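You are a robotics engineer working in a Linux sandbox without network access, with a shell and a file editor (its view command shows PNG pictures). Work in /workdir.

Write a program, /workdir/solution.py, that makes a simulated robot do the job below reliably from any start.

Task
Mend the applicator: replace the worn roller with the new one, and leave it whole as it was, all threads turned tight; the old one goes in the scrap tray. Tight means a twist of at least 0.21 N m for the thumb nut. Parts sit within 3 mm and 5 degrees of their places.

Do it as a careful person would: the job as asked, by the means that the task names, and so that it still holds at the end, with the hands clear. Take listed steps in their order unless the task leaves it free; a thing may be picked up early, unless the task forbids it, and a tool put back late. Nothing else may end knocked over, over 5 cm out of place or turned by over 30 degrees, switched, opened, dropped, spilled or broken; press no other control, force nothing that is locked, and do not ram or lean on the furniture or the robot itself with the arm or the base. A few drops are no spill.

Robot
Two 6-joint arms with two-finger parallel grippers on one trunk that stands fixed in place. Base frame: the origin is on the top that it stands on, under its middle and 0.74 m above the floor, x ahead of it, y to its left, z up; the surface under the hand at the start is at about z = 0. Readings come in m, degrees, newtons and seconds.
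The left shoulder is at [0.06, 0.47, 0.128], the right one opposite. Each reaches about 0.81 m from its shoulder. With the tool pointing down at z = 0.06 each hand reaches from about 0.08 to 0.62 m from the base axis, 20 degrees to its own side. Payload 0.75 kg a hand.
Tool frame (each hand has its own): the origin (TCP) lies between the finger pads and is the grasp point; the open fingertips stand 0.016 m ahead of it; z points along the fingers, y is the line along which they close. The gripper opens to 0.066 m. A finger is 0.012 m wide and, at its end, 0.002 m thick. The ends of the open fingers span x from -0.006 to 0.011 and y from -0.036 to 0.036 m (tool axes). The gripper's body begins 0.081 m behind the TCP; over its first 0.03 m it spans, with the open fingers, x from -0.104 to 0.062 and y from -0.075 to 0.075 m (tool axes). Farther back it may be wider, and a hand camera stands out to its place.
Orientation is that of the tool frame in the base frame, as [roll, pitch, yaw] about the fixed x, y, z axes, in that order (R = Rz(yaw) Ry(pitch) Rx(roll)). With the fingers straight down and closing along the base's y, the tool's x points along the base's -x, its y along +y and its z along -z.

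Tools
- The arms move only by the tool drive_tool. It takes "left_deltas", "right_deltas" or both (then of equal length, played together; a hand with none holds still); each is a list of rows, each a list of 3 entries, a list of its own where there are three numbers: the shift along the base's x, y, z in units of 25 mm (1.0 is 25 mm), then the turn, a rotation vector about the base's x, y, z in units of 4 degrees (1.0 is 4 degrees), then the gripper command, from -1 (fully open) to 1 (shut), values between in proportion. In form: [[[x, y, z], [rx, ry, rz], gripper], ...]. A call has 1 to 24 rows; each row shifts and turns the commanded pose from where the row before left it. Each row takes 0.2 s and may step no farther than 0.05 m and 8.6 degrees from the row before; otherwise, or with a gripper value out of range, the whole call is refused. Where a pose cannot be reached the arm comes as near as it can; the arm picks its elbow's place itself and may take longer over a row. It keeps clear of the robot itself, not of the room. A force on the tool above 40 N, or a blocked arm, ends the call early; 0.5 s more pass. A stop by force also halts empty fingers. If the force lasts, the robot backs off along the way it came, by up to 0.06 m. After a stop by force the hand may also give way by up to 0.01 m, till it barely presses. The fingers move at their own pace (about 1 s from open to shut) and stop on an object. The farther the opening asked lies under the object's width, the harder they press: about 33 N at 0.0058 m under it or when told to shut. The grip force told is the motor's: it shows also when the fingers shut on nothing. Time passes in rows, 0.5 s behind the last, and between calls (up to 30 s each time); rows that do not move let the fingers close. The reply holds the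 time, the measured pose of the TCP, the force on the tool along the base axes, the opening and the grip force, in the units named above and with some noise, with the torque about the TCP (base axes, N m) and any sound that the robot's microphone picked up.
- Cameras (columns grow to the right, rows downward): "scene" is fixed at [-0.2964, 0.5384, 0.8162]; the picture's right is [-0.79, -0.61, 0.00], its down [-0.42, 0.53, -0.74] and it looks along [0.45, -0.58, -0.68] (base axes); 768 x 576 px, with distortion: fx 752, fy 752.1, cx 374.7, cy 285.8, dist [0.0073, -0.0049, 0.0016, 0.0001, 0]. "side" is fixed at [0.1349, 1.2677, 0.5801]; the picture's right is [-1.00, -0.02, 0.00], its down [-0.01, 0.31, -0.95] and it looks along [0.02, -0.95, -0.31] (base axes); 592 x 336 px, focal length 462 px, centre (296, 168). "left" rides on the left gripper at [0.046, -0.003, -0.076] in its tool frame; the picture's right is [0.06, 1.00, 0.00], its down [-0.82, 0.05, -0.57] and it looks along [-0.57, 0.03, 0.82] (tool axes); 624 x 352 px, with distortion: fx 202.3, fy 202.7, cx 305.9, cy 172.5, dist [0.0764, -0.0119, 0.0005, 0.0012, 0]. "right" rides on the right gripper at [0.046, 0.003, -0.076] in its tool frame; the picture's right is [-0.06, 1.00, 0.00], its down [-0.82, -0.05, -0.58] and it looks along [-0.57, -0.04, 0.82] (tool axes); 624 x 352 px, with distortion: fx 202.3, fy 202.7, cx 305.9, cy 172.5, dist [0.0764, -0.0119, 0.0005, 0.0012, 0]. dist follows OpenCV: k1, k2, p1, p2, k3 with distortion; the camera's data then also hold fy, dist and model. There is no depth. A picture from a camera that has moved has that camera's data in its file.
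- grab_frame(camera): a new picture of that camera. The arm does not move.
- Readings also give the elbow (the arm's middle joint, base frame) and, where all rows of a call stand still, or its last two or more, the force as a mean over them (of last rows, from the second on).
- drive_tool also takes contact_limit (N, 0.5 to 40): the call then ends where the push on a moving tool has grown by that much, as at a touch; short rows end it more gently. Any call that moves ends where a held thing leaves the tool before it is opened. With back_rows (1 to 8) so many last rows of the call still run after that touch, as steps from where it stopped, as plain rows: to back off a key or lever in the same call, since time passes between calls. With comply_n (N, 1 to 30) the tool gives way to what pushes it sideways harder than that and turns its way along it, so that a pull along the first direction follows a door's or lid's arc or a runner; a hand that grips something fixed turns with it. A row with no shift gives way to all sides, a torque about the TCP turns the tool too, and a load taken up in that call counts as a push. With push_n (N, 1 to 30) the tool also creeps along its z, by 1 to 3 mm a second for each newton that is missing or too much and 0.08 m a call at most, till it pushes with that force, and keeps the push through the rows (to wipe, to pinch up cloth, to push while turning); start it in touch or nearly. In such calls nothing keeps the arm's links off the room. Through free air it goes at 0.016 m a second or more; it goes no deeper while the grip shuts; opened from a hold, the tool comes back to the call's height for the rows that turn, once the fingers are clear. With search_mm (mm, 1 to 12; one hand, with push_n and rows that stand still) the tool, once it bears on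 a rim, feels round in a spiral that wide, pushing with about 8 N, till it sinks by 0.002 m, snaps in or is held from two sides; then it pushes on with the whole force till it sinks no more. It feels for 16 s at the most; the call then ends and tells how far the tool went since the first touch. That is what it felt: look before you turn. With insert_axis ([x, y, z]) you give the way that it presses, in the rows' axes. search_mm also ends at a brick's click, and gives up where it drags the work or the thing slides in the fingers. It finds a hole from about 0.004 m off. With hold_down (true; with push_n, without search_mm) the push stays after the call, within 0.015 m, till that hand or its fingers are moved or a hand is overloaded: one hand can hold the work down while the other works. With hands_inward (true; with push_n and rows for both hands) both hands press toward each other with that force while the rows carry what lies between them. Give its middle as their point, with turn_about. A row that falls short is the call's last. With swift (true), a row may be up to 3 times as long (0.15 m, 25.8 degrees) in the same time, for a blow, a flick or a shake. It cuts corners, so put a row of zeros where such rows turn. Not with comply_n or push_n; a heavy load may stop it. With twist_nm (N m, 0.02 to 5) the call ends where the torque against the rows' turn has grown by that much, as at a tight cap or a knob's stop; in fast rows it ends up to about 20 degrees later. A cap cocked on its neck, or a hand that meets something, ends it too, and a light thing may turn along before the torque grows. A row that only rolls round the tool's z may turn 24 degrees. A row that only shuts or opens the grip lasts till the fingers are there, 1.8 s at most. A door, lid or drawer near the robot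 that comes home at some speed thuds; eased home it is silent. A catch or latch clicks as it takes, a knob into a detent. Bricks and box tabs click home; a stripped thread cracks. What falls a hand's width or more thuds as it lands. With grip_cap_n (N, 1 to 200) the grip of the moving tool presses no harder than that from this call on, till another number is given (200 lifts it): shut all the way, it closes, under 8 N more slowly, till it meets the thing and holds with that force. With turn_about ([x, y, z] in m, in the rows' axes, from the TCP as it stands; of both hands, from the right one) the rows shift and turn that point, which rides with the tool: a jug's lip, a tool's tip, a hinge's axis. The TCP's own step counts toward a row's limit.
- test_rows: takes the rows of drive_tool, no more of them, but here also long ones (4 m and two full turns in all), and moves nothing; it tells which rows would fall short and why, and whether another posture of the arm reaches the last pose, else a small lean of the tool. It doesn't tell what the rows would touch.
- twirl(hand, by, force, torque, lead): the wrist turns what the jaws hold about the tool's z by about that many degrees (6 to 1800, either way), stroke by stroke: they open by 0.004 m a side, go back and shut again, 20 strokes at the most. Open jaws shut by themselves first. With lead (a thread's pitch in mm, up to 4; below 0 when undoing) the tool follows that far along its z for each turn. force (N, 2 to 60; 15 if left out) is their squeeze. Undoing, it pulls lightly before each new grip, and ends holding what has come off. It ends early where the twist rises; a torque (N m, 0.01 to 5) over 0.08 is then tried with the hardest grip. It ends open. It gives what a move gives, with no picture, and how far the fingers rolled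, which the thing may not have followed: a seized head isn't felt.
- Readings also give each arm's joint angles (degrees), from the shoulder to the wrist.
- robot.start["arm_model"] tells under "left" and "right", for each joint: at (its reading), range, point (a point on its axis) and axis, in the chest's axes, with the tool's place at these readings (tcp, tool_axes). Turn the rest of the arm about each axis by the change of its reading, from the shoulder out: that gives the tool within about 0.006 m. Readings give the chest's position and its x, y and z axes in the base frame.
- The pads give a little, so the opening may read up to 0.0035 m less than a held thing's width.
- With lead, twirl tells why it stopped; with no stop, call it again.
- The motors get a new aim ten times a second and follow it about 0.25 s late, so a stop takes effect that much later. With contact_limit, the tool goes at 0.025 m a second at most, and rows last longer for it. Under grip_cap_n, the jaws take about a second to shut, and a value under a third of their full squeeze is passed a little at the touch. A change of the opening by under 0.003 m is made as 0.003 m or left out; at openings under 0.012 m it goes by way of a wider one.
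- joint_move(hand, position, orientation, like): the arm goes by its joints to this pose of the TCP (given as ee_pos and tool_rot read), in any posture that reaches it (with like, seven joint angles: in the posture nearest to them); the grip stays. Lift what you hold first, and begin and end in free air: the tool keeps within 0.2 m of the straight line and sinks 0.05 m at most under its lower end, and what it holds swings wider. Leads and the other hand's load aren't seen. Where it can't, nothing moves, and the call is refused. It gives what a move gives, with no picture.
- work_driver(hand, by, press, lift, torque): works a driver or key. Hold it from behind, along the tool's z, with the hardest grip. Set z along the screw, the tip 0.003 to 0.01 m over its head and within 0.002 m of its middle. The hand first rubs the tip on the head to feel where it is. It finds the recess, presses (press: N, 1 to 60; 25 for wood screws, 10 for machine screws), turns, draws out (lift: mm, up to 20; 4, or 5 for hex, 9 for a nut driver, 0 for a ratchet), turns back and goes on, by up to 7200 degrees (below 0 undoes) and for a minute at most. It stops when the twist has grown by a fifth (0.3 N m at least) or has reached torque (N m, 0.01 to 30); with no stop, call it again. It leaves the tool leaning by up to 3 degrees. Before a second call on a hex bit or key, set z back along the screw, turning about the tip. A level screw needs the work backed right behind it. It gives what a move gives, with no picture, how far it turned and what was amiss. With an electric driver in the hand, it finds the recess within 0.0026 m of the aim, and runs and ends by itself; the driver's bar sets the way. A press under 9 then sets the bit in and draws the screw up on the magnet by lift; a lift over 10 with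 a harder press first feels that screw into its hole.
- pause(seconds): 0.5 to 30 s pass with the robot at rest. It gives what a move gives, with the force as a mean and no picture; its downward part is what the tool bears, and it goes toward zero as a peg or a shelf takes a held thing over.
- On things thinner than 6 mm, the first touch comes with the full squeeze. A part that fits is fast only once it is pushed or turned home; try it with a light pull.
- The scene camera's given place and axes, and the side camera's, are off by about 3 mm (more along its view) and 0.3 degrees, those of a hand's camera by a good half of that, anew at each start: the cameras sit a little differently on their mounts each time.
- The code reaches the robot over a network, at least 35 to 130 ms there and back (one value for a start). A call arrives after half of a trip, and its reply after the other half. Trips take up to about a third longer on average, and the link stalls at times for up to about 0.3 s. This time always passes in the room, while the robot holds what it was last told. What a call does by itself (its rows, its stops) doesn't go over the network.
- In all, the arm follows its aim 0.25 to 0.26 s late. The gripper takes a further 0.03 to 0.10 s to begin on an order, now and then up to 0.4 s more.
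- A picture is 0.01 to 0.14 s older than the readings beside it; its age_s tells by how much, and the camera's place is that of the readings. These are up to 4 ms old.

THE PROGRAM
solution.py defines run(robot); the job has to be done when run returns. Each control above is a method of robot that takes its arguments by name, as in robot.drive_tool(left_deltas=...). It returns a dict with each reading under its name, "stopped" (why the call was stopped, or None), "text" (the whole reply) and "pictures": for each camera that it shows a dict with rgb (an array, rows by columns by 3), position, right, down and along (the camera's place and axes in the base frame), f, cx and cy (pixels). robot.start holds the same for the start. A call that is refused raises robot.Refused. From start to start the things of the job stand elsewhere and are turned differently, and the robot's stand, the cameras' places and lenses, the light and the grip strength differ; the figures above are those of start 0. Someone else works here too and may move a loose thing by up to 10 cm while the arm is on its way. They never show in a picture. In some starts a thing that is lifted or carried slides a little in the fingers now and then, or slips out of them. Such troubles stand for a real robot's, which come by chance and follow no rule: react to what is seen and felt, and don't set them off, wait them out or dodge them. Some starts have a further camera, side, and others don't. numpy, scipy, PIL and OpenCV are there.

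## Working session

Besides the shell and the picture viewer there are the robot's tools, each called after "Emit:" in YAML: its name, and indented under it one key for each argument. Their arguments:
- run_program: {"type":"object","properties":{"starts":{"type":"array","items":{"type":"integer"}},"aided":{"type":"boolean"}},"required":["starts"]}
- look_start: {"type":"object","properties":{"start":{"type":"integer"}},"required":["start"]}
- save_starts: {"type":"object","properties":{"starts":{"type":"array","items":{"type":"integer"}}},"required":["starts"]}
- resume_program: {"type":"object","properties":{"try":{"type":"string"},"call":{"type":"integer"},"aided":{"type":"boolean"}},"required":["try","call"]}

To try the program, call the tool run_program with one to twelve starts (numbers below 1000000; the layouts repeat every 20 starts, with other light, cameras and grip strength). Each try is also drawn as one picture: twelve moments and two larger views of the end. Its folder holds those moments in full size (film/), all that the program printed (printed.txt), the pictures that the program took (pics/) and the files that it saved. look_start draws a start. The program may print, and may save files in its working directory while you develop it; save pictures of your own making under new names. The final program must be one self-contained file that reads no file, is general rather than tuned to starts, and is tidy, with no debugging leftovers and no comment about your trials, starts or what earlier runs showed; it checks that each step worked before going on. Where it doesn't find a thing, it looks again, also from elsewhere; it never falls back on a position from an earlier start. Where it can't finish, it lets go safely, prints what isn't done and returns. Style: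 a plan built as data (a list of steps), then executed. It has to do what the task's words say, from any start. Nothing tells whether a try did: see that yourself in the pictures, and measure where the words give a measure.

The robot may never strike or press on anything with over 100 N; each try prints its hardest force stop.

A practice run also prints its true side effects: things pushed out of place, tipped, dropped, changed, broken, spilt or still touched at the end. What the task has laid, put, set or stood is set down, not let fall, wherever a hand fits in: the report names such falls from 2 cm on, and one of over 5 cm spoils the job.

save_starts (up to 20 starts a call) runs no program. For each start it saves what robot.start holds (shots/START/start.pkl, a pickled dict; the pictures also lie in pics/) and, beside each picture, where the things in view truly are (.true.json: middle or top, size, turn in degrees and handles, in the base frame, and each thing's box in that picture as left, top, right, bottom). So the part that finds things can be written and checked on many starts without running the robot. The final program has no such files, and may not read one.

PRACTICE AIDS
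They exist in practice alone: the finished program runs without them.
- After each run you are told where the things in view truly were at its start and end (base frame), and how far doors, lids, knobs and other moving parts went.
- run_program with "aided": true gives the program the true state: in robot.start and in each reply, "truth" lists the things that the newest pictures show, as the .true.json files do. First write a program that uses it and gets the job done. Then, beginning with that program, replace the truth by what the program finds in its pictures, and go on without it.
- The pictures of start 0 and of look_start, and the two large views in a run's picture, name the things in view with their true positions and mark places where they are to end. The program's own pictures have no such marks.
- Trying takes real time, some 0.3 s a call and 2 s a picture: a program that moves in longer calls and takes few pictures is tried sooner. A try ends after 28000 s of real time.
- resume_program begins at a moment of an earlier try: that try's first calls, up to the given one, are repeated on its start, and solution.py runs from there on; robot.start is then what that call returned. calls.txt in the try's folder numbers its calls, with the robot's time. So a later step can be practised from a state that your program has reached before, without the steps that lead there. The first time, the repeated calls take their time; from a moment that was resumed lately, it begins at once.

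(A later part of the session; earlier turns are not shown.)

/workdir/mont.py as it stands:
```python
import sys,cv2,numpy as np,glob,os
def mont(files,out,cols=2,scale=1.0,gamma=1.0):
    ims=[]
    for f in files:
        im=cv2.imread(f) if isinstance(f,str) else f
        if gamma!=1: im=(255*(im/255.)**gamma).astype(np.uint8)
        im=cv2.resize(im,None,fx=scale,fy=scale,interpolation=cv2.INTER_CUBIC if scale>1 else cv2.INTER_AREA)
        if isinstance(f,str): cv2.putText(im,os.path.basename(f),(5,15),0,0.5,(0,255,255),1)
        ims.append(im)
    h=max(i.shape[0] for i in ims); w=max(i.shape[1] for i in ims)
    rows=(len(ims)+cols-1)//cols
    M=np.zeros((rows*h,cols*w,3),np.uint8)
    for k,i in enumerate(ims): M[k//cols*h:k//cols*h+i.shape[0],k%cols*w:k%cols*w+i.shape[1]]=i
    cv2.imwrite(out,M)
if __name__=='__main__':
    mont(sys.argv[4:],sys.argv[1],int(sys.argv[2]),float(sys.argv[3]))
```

View /workdir/view/end023.png

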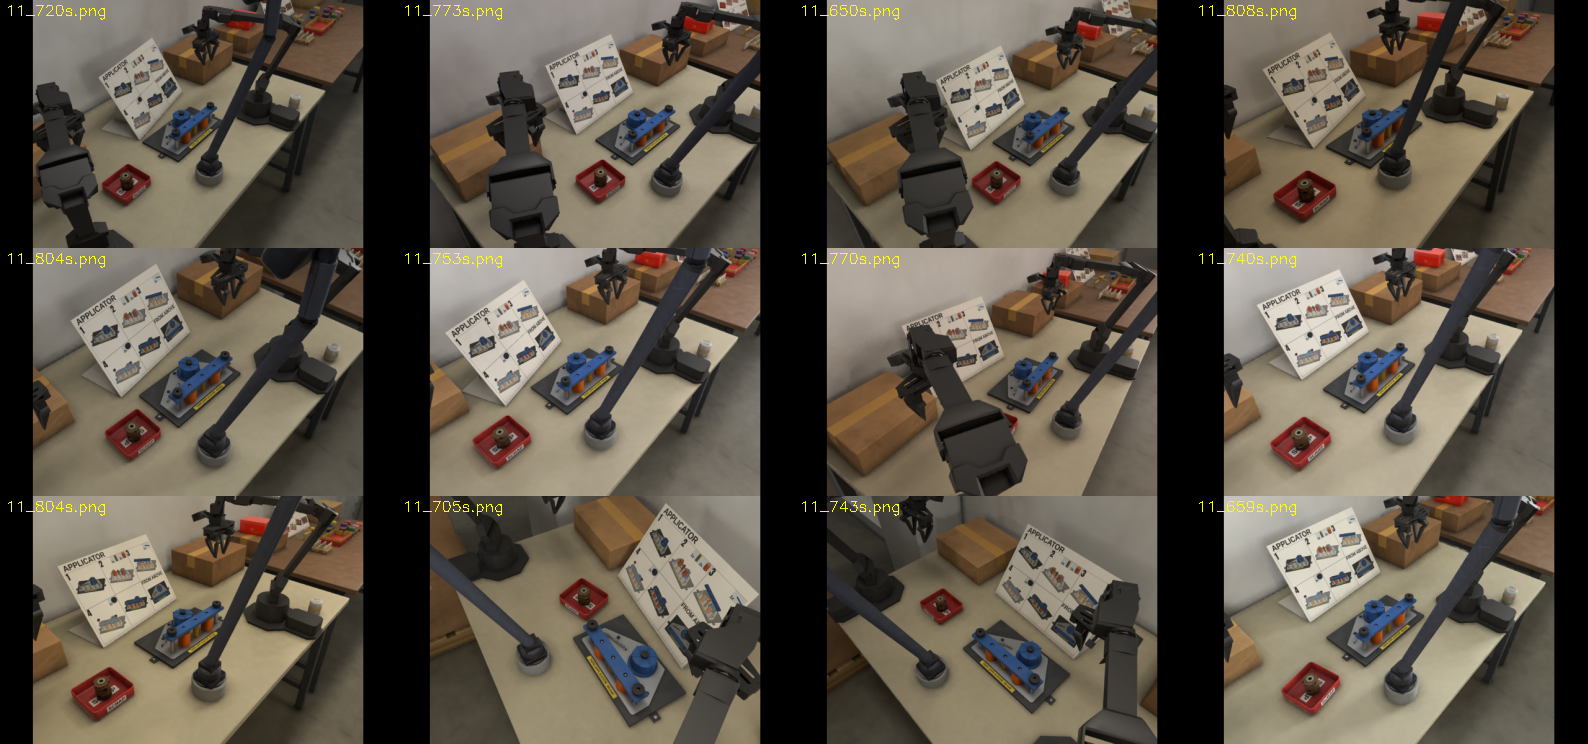

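View /workdir/runs/023_start159/film.png

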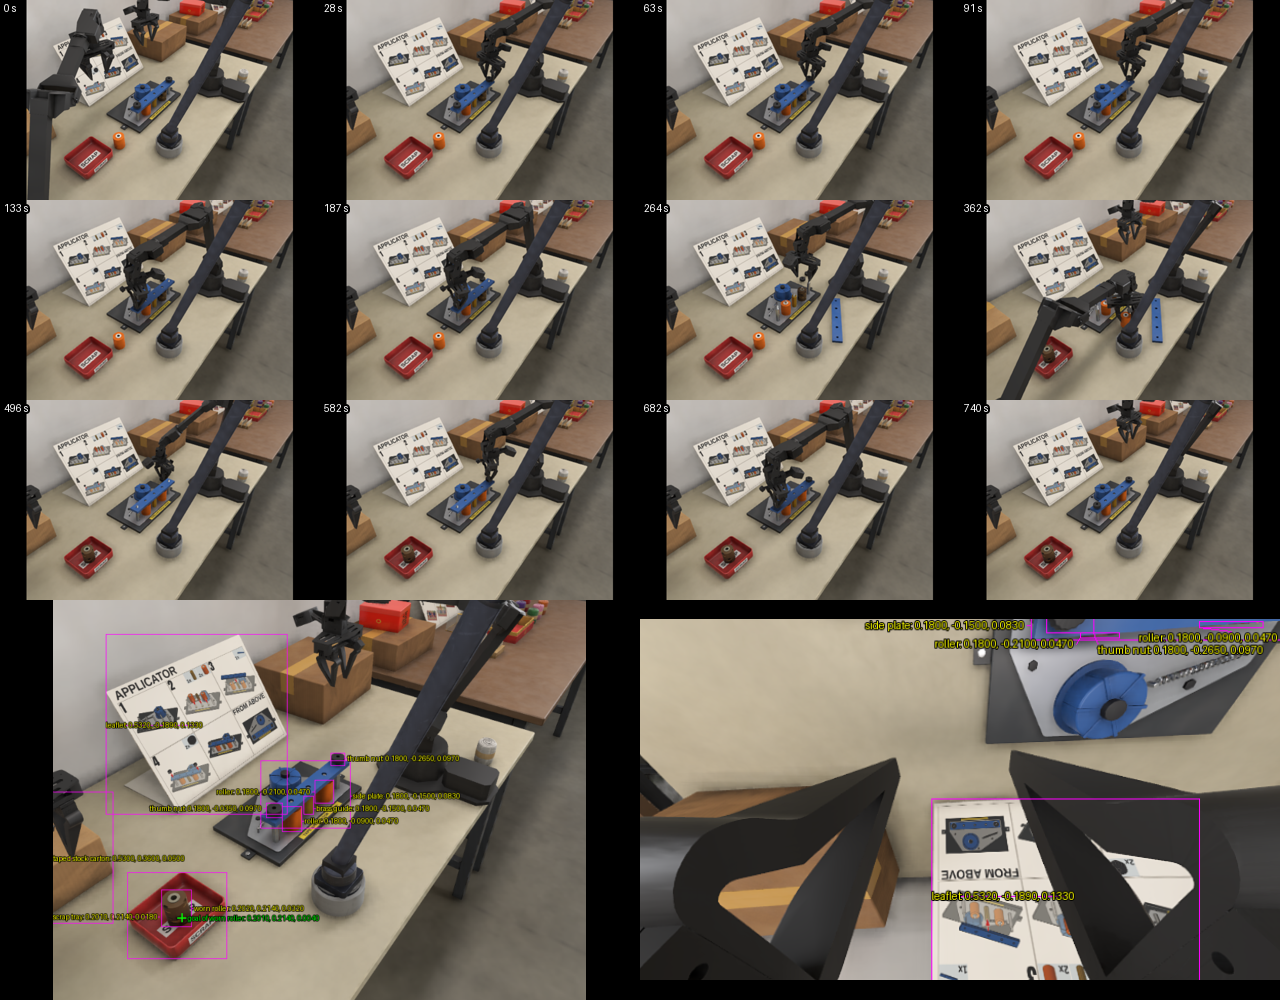

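Emit:
run_program:
  starts: [164,165,166,167,168,169,170,171,184,189,190,195]

```text
start 164: the program ran to its end; ended at 730 s after 535 calls; force stops 0; side effects: none; picture: runs/024_start164/film.png
truly, at the start (base frame, m): side plate middle [0.18, -0.15, 0.083], turned -90.0 degrees; roller middle [0.18, -0.09, 0.047], turned -90.0 degrees; brass guide middle [0.18, -0.15, 0.047], turned -90.0 degrees; roller middle [0.086, 0.009, 0.028], turned -77.0 degrees; thumb nut middle [0.18, -0.035, 0.097], turned -90.0 degrees; thumb nut middle [0.18, -0.265, 0.097], turned -90.0 degrees; worn roller middle [0.18, -0.21, 0.047], turned -90.0 degrees; scrap tray top [0.187, 0.175, 0.004], turned -80.0 degrees; leaflet middle [0.531, -0.267, 0.133], turned -85.0 degrees; scrap tray middle [0.187, 0.175, 0.018], turned -80.0 degrees
truly, at the end (base frame, m): side plate middle [0.18, -0.15, 0.083], turned -90.0 degrees; roller middle [0.18, -0.09, 0.047], turned -90.0 degrees; brass guide middle [0.18, -0.15, 0.047], turned -90.0 degrees; roller middle [0.179, -0.21, 0.047], turned 6.0 degrees; thumb nut middle [0.18, -0.035, 0.097], turned -85.0 degrees; thumb nut middle [0.18, -0.265, 0.097], turned -10.0 degrees; worn roller middle [0.187, 0.176, 0.032], turned -164.0 degrees; scrap tray top [0.187, 0.175, 0.004], turned -80.0 degrees; scrap tray middle [0.187, 0.175, 0.018], turned -80.0 degrees; leaflet middle [0.531, -0.267, 0.133], turned -85.0 degrees; taped stock carton middle [0.53, 0.36, 0.05], turned -92.0 degrees
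The first nut is down on the plate and tightened to 0.43 N m.
The second nut is down on the plate and tightened to 0.43 N m.
The applicator is mended, and the worn roller is in the scrap tray.

start 165: the program ran to its end; ended at 733 s after 550 calls; force stops 0; side effects: none; picture: runs/024_start165/film.png
truly, at the start (base frame, m): side plate middle [0.18, -0.15, 0.083], turned -90.0 degrees; roller middle [0.18, -0.09, 0.047], turned -90.0 degrees; brass guide middle [0.18, -0.15, 0.047], turned -90.0 degrees; roller middle [0.078, -0.25, 0.028], turned -67.0 degrees; thumb nut middle [0.18, -0.035, 0.097], turned -90.0 degrees; thumb nut middle [0.18, -0.265, 0.097], turned -90.0 degrees; worn roller middle [0.18, -0.21, 0.047], turned -90.0 degrees; scrap tray top [0.2, 0.215, 0.004], turned -90.0 degrees; leaflet middle [0.477, -0.075, 0.133], turned -83.0 degrees; scrap tray middle [0.2, 0.215, 0.018], turned -90.0 degrees; taped stock carton middle [0.53, 0.36, 0.05], turned -92.0 degrees
truly, at the end (base frame, m): side plate middle [0.18, -0.15, 0.083], turned -90.0 degrees; roller middle [0.18, -0.09, 0.047], turned -90.0 degrees; brass guide middle [0.18, -0.15, 0.047], turned -90.0 degrees; roller middle [0.18, -0.209, 0.047], turned -85.0 degrees; thumb nut middle [0.18, -0.035, 0.097], turned 33.0 degrees; thumb nut middle [0.18, -0.265, 0.097], turned 52.0 degrees; worn roller middle [0.2, 0.214, 0.032], turned -31.0 degrees; scrap tray top [0.2, 0.214, 0.004], turned -90.0 degrees; scrap tray middle [0.2, 0.214, 0.018], turned -90.0 degrees; taped stock carton middle [0.53, 0.36, 0.05], turned -92.0 degrees; leaflet middle [0.477, -0.075, 0.133], turned -83.0 degrees
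Trouble in the step to screw the first thumb nut on tight: the first nut has shifted in the fingers
The first nut is down on the plate and tightened to 0.59 N m.
The second nut is down on the plate and tightened to 0.44 N m.
The applicator is mended, and the worn roller is in the scrap tray.

start 166: the program ran to its end; ended at 799 s after 602 calls; force stops 0; side effects: none; picture: runs/024_start166/film.png
truly, at the start (base frame, m): side plate middle [0.18, -0.15, 0.083], turned -90.0 degrees; roller middle [0.18, -0.09, 0.047], turned -90.0 degrees; brass guide middle [0.18, -0.15, 0.047], turned -90.0 degrees; roller middle [0.083, -0.213, 0.028], turned 70.0 degrees; thumb nut middle [0.18, -0.035, 0.097], turned -90.0 degrees; thumb nut middle [0.18, -0.265, 0.097], turned -90.0 degrees; worn roller middle [0.18, -0.21, 0.047], turned -90.0 degrees; scrap tray top [0.2, 0.215, 0.004], turned -90.0 degrees; scrap tray middle [0.2, 0.215, 0.018], turned -90.0 degrees; leaflet middle [0.53, -0.178, 0.133], turned -77.0 degrees
truly, at the end (base frame, m): side plate middle [0.18, -0.15, 0.083], turned -90.0 degrees; roller middle [0.18, -0.09, 0.047], turned -90.0 degrees; brass guide middle [0.18, -0.15, 0.047], turned -90.0 degrees; roller middle [0.18, -0.211, 0.047], turned 67.0 degrees; thumb nut middle [0.18, -0.035, 0.097], turned 92.0 degrees; thumb nut middle [0.18, -0.265, 0.097], turned -60.0 degrees; worn roller middle [0.198, 0.217, 0.032], turned -167.0 degrees; scrap tray top [0.2, 0.216, 0.004], turned -90.0 degrees; scrap tray middle [0.2, 0.216, 0.018], turned -90.0 degrees; taped stock carton middle [0.53, 0.36, 0.05], turned -92.0 degrees; leaflet middle [0.53, -0.178, 0.133], turned -77.0 degrees; taped stock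 carton middle [0.53, -0.66, 0.065], turned -88.0 degrees
The first nut is down on the plate and tightened to 0.57 N m.
The second nut is down on the plate and tightened to 0.49 N m.
The applicator is mended, and the worn roller is in the scrap tray.

start 167: the program ran to its end; ended at 683 s after 529 calls; force stops 0; side effects: none; picture: runs/024_start167/film.png
truly, at the start (base frame, m): side plate middle [0.18, -0.15, 0.083], turned -90.0 degrees; roller middle [0.18, -0.09, 0.047], turned -90.0 degrees; brass guide middle [0.18, -0.15, 0.047], turned -90.0 degrees; roller middle [0.16, 0.072, 0.028], turned -175.0 degrees; thumb nut middle [0.18, -0.035, 0.097], turned -90.0 degrees; thumb nut middle [0.18, -0.265, 0.097], turned -90.0 degrees; worn roller middle [0.18, -0.21, 0.047], turned -90.0 degrees; scrap tray top [0.2, 0.215, 0.004], turned -90.0 degrees; leaflet middle [0.448, -0.041, 0.133], turned -89.0 degrees; scrap tray middle [0.2, 0.215, 0.018], turned -90.0 degrees
truly, at the end (base frame, m): side plate middle [0.181, -0.149, 0.083], turned -90.0 degrees; roller middle [0.18, -0.09, 0.047], turned -90.0 degrees; brass guide middle [0.18, -0.15, 0.047], turned -90.0 degrees; roller middle [0.179, -0.21, 0.047], turned 172.0 degrees; thumb nut middle [0.18, -0.035, 0.097], turned 16.0 degrees; thumb nut middle [0.18, -0.265, 0.097], turned 40.0 degrees; worn roller middle [0.199, 0.215, 0.032], turned -13.0 degrees; scrap tray top [0.2, 0.214, 0.004], turned -90.0 degrees; scrap tray middle [0.2, 0.214, 0.018], turned -90.0 degrees; taped stock carton middle [0.53, 0.36, 0.05], turned -92.0 degrees; leaflet middle [0.448, -0.041, 0.133], turned -89.0 degrees
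Trouble in the step to put the worn roller in the scrap tray: the worn roller is not where it was
The first nut is down on the plate and tightened to 0.58 N m.
The second nut is down on the plate and tightened to 0.62 N m.
The applicator is mended, and the worn roller is in the scrap tray.

start 168: the program ran to its end; ended at 720 s after 569 calls; force stops 0; side effects: none; picture: runs/024_start168/film.png
truly, at the start (base frame, m): side plate middle [0.18, -0.15, 0.083], turned -90.0 degrees; roller middle [0.18, -0.09, 0.047], turned -90.0 degrees; brass guide middle [0.18, -0.15, 0.047], turned -90.0 degrees; roller middle [0.096, 0.014, 0.028], turned 87.0 degrees; thumb nut middle [0.18, -0.035, 0.097], turned -90.0 degrees; thumb nut middle [0.18, -0.265, 0.097], turned -90.0 degrees; worn roller middle [0.18, -0.21, 0.047], turned -90.0 degrees; scrap tray top [0.2, 0.215, 0.004], turned -90.0 degrees; leaflet middle [0.49, -0.171, 0.133], turned -84.0 degrees; scrap tray middle [0.2, 0.215, 0.018], turned -90.0 degrees
truly, at the end (base frame, m): side plate middle [0.18, -0.15, 0.083], turned -90.0 degrees; roller middle [0.18, -0.09, 0.047], turned -90.0 degrees; brass guide middle [0.18, -0.15, 0.047], turned -90.0 degrees; roller middle [0.18, -0.21, 0.047], turned 139.0 degrees; thumb nut middle [0.18, -0.035, 0.097], turned -157.0 degrees; thumb nut middle [0.18, -0.265, 0.097], turned 51.0 degrees; worn roller middle [0.2, 0.215, 0.032], turned -28.0 degrees; scrap tray top [0.2, 0.215, 0.004], turned -90.0 degrees; scrap tray middle [0.2, 0.215, 0.018], turned -90.0 degrees; leaflet middle [0.49, -0.171, 0.133], turned -84.0 degrees; taped stock carton middle [0.53, 0.36, 0.05], turned -92.0 degrees
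The first nut is down on the plate and tightened to 0.51 N m.
The second nut is down on the plate and tightened to 0.48 N m.
The applicator is mended, and the worn roller is in the scrap tray.

start 169: the program ran to its end; ended at 653 s after 509 calls; force stops 0; side effects: none; picture: runs/024_start169/film.png
truly, at the start (base frame, m): side plate middle [0.18, -0.15, 0.083], turned -90.0 degrees; roller middle [0.18, -0.09, 0.047], turned -90.0 degrees; brass guide middle [0.18, -0.15, 0.047], turned -90.0 degrees; roller middle [0.265, 0.058, 0.028], turned 141.0 degrees; thumb nut middle [0.18, -0.035, 0.097], turned -90.0 degrees; thumb nut middle [0.18, -0.265, 0.097], turned -90.0 degrees; worn roller middle [0.18, -0.21, 0.047], turned -90.0 degrees; scrap tray top [0.182, 0.184, 0.004], turned 12.0 degrees; taped stock carton middle [0.53, 0.36, 0.05], turned -92.0 degrees; leaflet middle [0.485, -0.157, 0.133], turned -74.0 degrees; taped stock carton middle [0.53, -0.66, 0.065], turned -88.0 degrees
truly, at the end (base frame, m): side plate middle [0.179, -0.15, 0.083], turned -90.0 degrees; roller middle [0.18, -0.09, 0.047], turned -90.0 degrees; brass guide middle [0.18, -0.15, 0.047], turned -90.0 degrees; roller middle [0.18, -0.21, 0.047], turned 135.0 degrees; thumb nut middle [0.18, -0.035, 0.097], turned 33.0 degrees; thumb nut middle [0.18, -0.265, 0.097], turned 50.0 degrees; worn roller middle [0.183, 0.183, 0.032], turned -106.0 degrees; scrap tray top [0.182, 0.184, 0.004], turned 12.0 degrees; scrap tray middle [0.182, 0.184, 0.018], turned 12.0 degrees; taped stock carton middle [0.53, 0.36, 0.05], turned -92.0 degrees; leaflet middle [0.485, -0.157, 0.133], turned -74.0 degrees
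The first nut is down on the plate and tightened to 0.68 N m.
The second nut is down on the plate and tightened to 0.46 N m.
The applicator is mended, and the worn roller is in the scrap tray.

start 170: the program ran to its end; ended at 782 s after 605 calls; force stops 0; side effects: none; picture: runs/024_start170/film.png
truly, at the start (base frame, m): side plate middle [0.13, -0.15, 0.083], turned -90.0 degrees; roller middle [0.13, -0.09, 0.047], turned -90.0 degrees; brass guide middle [0.13, -0.15, 0.047], turned -90.0 degrees; roller middle [0.138, 0.098, 0.028], turned -102.0 degrees; thumb nut middle [0.13, -0.035, 0.097], turned -90.0 degrees; thumb nut middle [0.13, -0.265, 0.097], turned -90.0 degrees; worn roller middle [0.13, -0.21, 0.047], turned -90.0 degrees; scrap tray top [0.15, 0.215, 0.004], turned -90.0 degrees; taped stock carton middle [0.48, 0.36, 0.05], turned -92.0 degrees; taped stock carton middle [0.48, -0.66, 0.065], turned -88.0 degrees; leaflet middle [0.477, -0.107, 0.133], turned -81.0 degrees
truly, at the end (base frame, m): side plate middle [0.13, -0.149, 0.083], turned -90.0 degrees; roller middle [0.13, -0.09, 0.047], turned -90.0 degrees; brass guide middle [0.13, -0.15, 0.047], turned -90.0 degrees; roller middle [0.13, -0.21, 0.047], turned -131.0 degrees; thumb nut middle [0.13, -0.035, 0.097], turned 22.0 degrees; thumb nut middle [0.13, -0.265, 0.097], turned 37.0 degrees; worn roller middle [0.149, 0.214, 0.032], turned -16.0 degrees; scrap tray top [0.15, 0.215, 0.004], turned -90.0 degrees; scrap tray middle [0.15, 0.215, 0.018], turned -90.0 degrees; taped stock carton middle [0.48, 0.36, 0.05], turned -92.0 degrees; leaflet middle [0.477, -0.107, 0.133], turned -81.0 degrees; taped stock carton middle [0.48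, -0.66, 0.065], turned -88.0 degrees
The first nut is down on the plate and tightened to 0.47 N m.
Trouble in the step to screw the second thumb nut on tight: the second nut has shifted in the fingers
The second nut is down on the plate and tightened to 0.46 N m.
The applicator is mended, and the worn roller is in the scrap tray.

start 171: the program ran to its end; ended at 681 s after 492 calls; force stops 0; side effects: none; picture: runs/024_start171/film.png
truly, at the start (base frame, m): side plate middle [0.18, -0.15, 0.083], turned -90.0 degrees; roller middle [0.18, -0.09, 0.047], turned -90.0 degrees; brass guide middle [0.18, -0.15, 0.047], turned -90.0 degrees; roller middle [0.105, 0.049, 0.028], turned -158.0 degrees; thumb nut middle [0.18, -0.035, 0.097], turned -90.0 degrees; thumb nut middle [0.18, -0.265, 0.097], turned -90.0 degrees; worn roller middle [0.18, -0.21, 0.047], turned -90.0 degrees; scrap tray top [0.2, 0.215, 0.004], turned -90.0 degrees; taped stock carton middle [0.53, 0.36, 0.05], turned -92.0 degrees; leaflet middle [0.477, -0.137, 0.133], turned -82.0 degrees; scrap tray middle [0.2, 0.215, 0.018], turned -90.0 degrees; taped stock carton middle [0.53, -0.66, 0.065], turned -88.0 degrees
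truly, at the end (base frame, m): side plate middle [0.179, -0.15, 0.083], turned -90.0 degrees; roller middle [0.18, -0.09, 0.047], turned -90.0 degrees; brass guide middle [0.18, -0.15, 0.047], turned -90.0 degrees; roller middle [0.179, -0.21, 0.047], turned -103.0 degrees; thumb nut middle [0.18, -0.035, 0.097], turned 43.0 degrees; thumb nut middle [0.18, -0.265, 0.097], turned 64.0 degrees; worn roller middle [0.2, 0.214, 0.032], turned -120.0 degrees; scrap tray top [0.201, 0.214, 0.004], turned -90.0 degrees; scrap tray middle [0.201, 0.214, 0.018], turned -90.0 degrees; taped stock carton middle [0.53, 0.36, 0.05], turned -92.0 degrees; leaflet middle [0.477, -0.137, 0.133], turned -82.0 degrees
The first nut is down on the plate and tightened to 0.47 N m.
The second nut is down on the plate and tightened to 0.44 N m.
The applicator is mended, and the worn roller is in the scrap tray.

start 184: the program ran to its end; ended at 675 s after 539 calls; force stops 0; side effects: none; picture: runs/024_start184/film.png
truly, at the start (base frame, m): side plate middle [0.18, -0.15, 0.083], turned -90.0 degrees; roller middle [0.18, -0.09, 0.047], turned -90.0 degrees; brass guide middle [0.18, -0.15, 0.047], turned -90.0 degrees; roller middle [0.086, 0.009, 0.028], turned -77.0 degrees; thumb nut middle [0.18, -0.035, 0.097], turned -90.0 degrees; thumb nut middle [0.18, -0.265, 0.097], turned -90.0 degrees; worn roller middle [0.18, -0.21, 0.047], turned -90.0 degrees; scrap tray top [0.187, 0.175, 0.004], turned -80.0 degrees; leaflet middle [0.531, -0.267, 0.133], turned -85.0 degrees; taped stock carton middle [0.53, 0.36, 0.05], turned -92.0 degrees; taped stock carton middle [0.53, -0.66, 0.065], turned -88.0 degrees; scrap tray middle [0.187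, 0.175, 0.018], turned -80.0 degrees
truly, at the end (base frame, m): side plate middle [0.18, -0.151, 0.083], turned -90.0 degrees; roller middle [0.18, -0.09, 0.047], turned -90.0 degrees; brass guide middle [0.18, -0.15, 0.047], turned -90.0 degrees; roller middle [0.18, -0.21, 0.047], turned -31.0 degrees; thumb nut middle [0.18, -0.035, 0.097], turned 35.0 degrees; thumb nut middle [0.18, -0.265, 0.097], turned 47.0 degrees; worn roller middle [0.189, 0.174, 0.032], turned -77.0 degrees; scrap tray top [0.187, 0.175, 0.004], turned -80.0 degrees; scrap tray middle [0.187, 0.175, 0.018], turned -80.0 degrees; leaflet middle [0.531, -0.267, 0.133], turned -85.0 degrees; taped stock carton middle [0.53, 0.36, 0.05], turned -92.0 degrees
The first nut is down on the plate and tightened to 0.50 N m.
The second nut is down on the plate and tightened to 0.50 N m.
The applicator is mended, and the worn roller is in the scrap tray.

start 189: the program ran to its end; ended at 672 s after 529 calls; force stops 0; side effects: none; picture: runs/024_start189/film.png
truly, at the start (base frame, m): side plate middle [0.18, -0.15, 0.083], turned -90.0 degrees; roller middle [0.18, -0.09, 0.047], turned -90.0 degrees; brass guide middle [0.18, -0.15, 0.047], turned -90.0 degrees; roller middle [0.265, 0.058, 0.028], turned 141.0 degrees; thumb nut middle [0.18, -0.035, 0.097], turned -90.0 degrees; thumb nut middle [0.18, -0.265, 0.097], turned -90.0 degrees; worn roller middle [0.18, -0.21, 0.047], turned -90.0 degrees; scrap tray top [0.182, 0.184, 0.004], turned 12.0 degrees; leaflet middle [0.485, -0.157, 0.133], turned -74.0 degrees; taped stock carton middle [0.53, 0.36, 0.05], turned -92.0 degrees; scrap tray middle [0.182, 0.184, 0.018], turned 12.0 degrees
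truly, at the end (base frame, m): side plate middle [0.18, -0.15, 0.083], turned -90.0 degrees; roller middle [0.18, -0.09, 0.047], turned -90.0 degrees; brass guide middle [0.18, -0.15, 0.047], turned -90.0 degrees; roller middle [0.179, -0.21, 0.047], turned 138.0 degrees; thumb nut middle [0.18, -0.035, 0.097], turned 17.0 degrees; thumb nut middle [0.18, -0.265, 0.097], turned -98.0 degrees; worn roller middle [0.184, 0.183, 0.032], turned 147.0 degrees; scrap tray top [0.183, 0.182, 0.004], turned 12.0 degrees; scrap tray middle [0.183, 0.182, 0.018], turned 12.0 degrees; taped stock carton middle [0.53, 0.36, 0.05], turned -92.0 degrees; leaflet middle [0.485, -0.157, 0.133], turned -74.0 degrees
The first nut is down on the plate and tightened to 0.46 N m.
The second nut is down on the plate and tightened to 0.55 N m.
The applicator is mended, and the worn roller is in the scrap tray.

start 190: the program ran to its end; ended at 772 s after 586 calls; force stops 0; side effects: none; picture: runs/024_start190/film.png
truly, at the start (base frame, m): side plate middle [0.13, -0.15, 0.083], turned -90.0 degrees; roller middle [0.13, -0.09, 0.047], turned -90.0 degrees; brass guide middle [0.13, -0.15, 0.047], turned -90.0 degrees; roller middle [0.138, 0.098, 0.028], turned -102.0 degrees; thumb nut middle [0.13, -0.035, 0.097], turned -90.0 degrees; thumb nut middle [0.13, -0.265, 0.097], turned -90.0 degrees; worn roller middle [0.13, -0.21, 0.047], turned -90.0 degrees; scrap tray top [0.15, 0.215, 0.004], turned -90.0 degrees; taped stock carton middle [0.48, 0.36, 0.05], turned -92.0 degrees; taped stock carton middle [0.48, -0.66, 0.065], turned -88.0 degrees; leaflet middle [0.477, -0.107, 0.133], turned -81.0 degrees; scrap tray middle [0.15, 0.215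, 0.018], turned -90.0 degrees
truly, at the end (base frame, m): side plate middle [0.13, -0.15, 0.083], turned -90.0 degrees; roller middle [0.13, -0.09, 0.047], turned -90.0 degrees; brass guide middle [0.13, -0.15, 0.047], turned -90.0 degrees; roller middle [0.129, -0.21, 0.047], turned -108.0 degrees; thumb nut middle [0.13, -0.035, 0.097], turned 10.0 degrees; thumb nut middle [0.13, -0.265, 0.097], turned 43.0 degrees; worn roller middle [0.148, 0.215, 0.032], turned -94.0 degrees; scrap tray top [0.15, 0.214, 0.004], turned -90.0 degrees; scrap tray middle [0.15, 0.214, 0.018], turned -90.0 degrees; taped stock carton middle [0.48, 0.36, 0.05], turned -92.0 degrees; leaflet middle [0.477, -0.107, 0.133], turned -81.0 degrees; taped stock carton middle [0.48, -0.66, 0.065], turned -88.0 degrees
The first nut is down on the plate and tightened to 0.49 N m.
The second nut is down on the plate and tightened to 0.55 N m.
The applicator is mended, and the worn roller is in the scrap tray.

start 195: the program ran to its end; ended at 750 s after 577 calls; force stops 0; side effects: none; picture: runs/024_start195/film.png
truly, at the start (base frame, m): side plate middle [0.13, -0.15, 0.083], turned -90.0 degrees; roller middle [0.13, -0.09, 0.047], turned -90.0 degrees; brass guide middle [0.13, -0.15, 0.047], turned -90.0 degrees; roller middle [0.067, 0.078, 0.028], turned -110.0 degrees; thumb nut middle [0.13, -0.035, 0.097], turned -90.0 degrees; thumb nut middle [0.13, -0.265, 0.097], turned -90.0 degrees; worn roller middle [0.13, -0.21, 0.047], turned -90.0 degrees; scrap tray top [0.15, 0.215, 0.004], turned -90.0 degrees; taped stock carton middle [0.48, 0.36, 0.05], turned -92.0 degrees; leaflet middle [0.448, -0.144, 0.133], turned -76.0 degrees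; scrap tray middle [0.15, 0.215, 0.018], turned -90.0 degrees
truly, at the end (base frame, m): side plate middle [0.13, -0.15, 0.083], turned -90.0 degrees; roller middle [0.13, -0.09, 0.047], turned -90.0 degrees; brass guide middle [0.13, -0.15, 0.047], turned -90.0 degrees; roller middle [0.13, -0.21, 0.047], turned -99.0 degrees; thumb nut middle [0.13, -0.035, 0.097], turned -61.0 degrees; thumb nut middle [0.13, -0.265, 0.097], turned 46.0 degrees; worn roller middle [0.149, 0.214, 0.032], turned -9.0 degrees; scrap tray top [0.15, 0.215, 0.004], turned -90.0 degrees; scrap tray middle [0.15, 0.215, 0.018], turned -90.0 degrees; taped stock carton middle [0.48, 0.36, 0.05], turned -92.0 degrees; leaflet middle [0.448, -0.144, 0.133], turned -76.0 degrees; taped stock carton middle [0.48, -0.66, 0.065], turned -88.0 degrees
The first nut is down on the plate and tightened to 0.44 N m.
Trouble in the step to screw the second thumb nut on tight: the second nut has shifted in the fingers
The second nut is down on the plate and tightened to 0.56 N m.
The applicator is mended, and the worn roller is in the scrap tray.
```

```bash
cd /workdir && python3 mont.py view/end024.png 4 0.62 $(for d in runs/024_*; do ls $d/film/11_*; done); cmp solution.py sol_023.py && cmp solution.py runs/024_start195/solution.py && echo same; cat runs/02[34]_*/printed.txt | grep Trouble | sed 's/.*: //; s/first \|second //' | sort | uniq -c; cat runs/02[34]_*/printed.txt | grep -o "to 0\.[0-9]*" | sort | sed -n '1p;$p'; grep -c "open(" solution.py; grep -n "[^_]open(\|truth\|pickle" solution.py
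```

```text
same
      1 the new roller is not where it was
      9 the nut has shifted in the fingers
      2 the nut is not where it was
      1 the side plate slipped out of the fingers
      1 the worn roller is not where it was
to 0.43
to 0.71
3
```

View /workdir/view/end024.png

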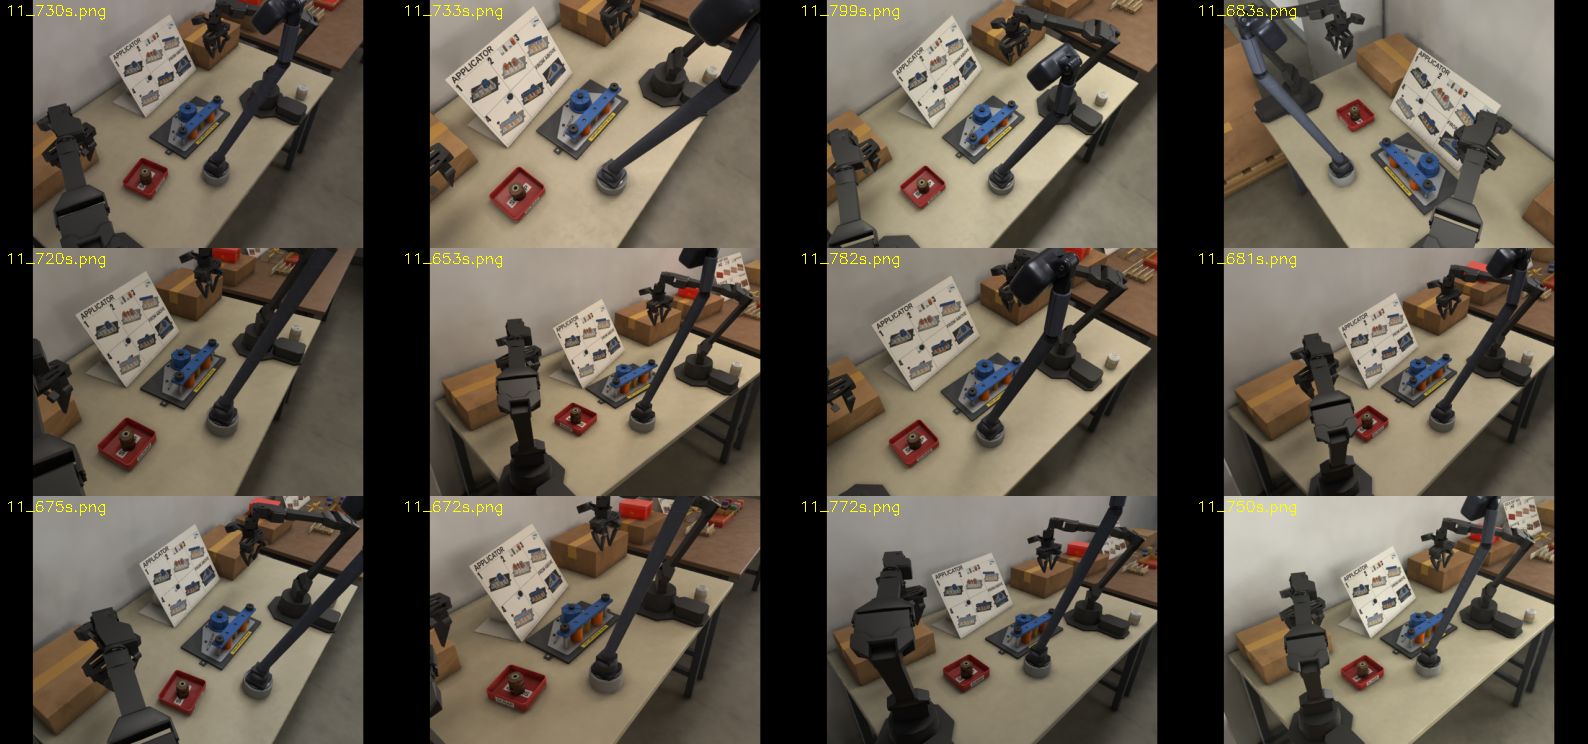

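```bash
cd /workdir && cmp solution.py sol_023.py && echo identical && python3 -c "import ast;ast.parse(open('solution.py').read());print('parses')" && wc -l solution.py && grep -nE "open\(|pickle|truth|imread|imwrite|np\.load|np\.save" solution.py | head
```

```text
identical
parses
2074 solution.py
1484:    def way_is_open(self, hand, goal):
1526:                    and hand.can_work_at(tool) and self.way_is_open(hand, tool)):
1605:            if room[n] > 0.002 and hand.can_work_at(tools[n]) and (not now or self.way_is_open(hand, tools[n])):
```

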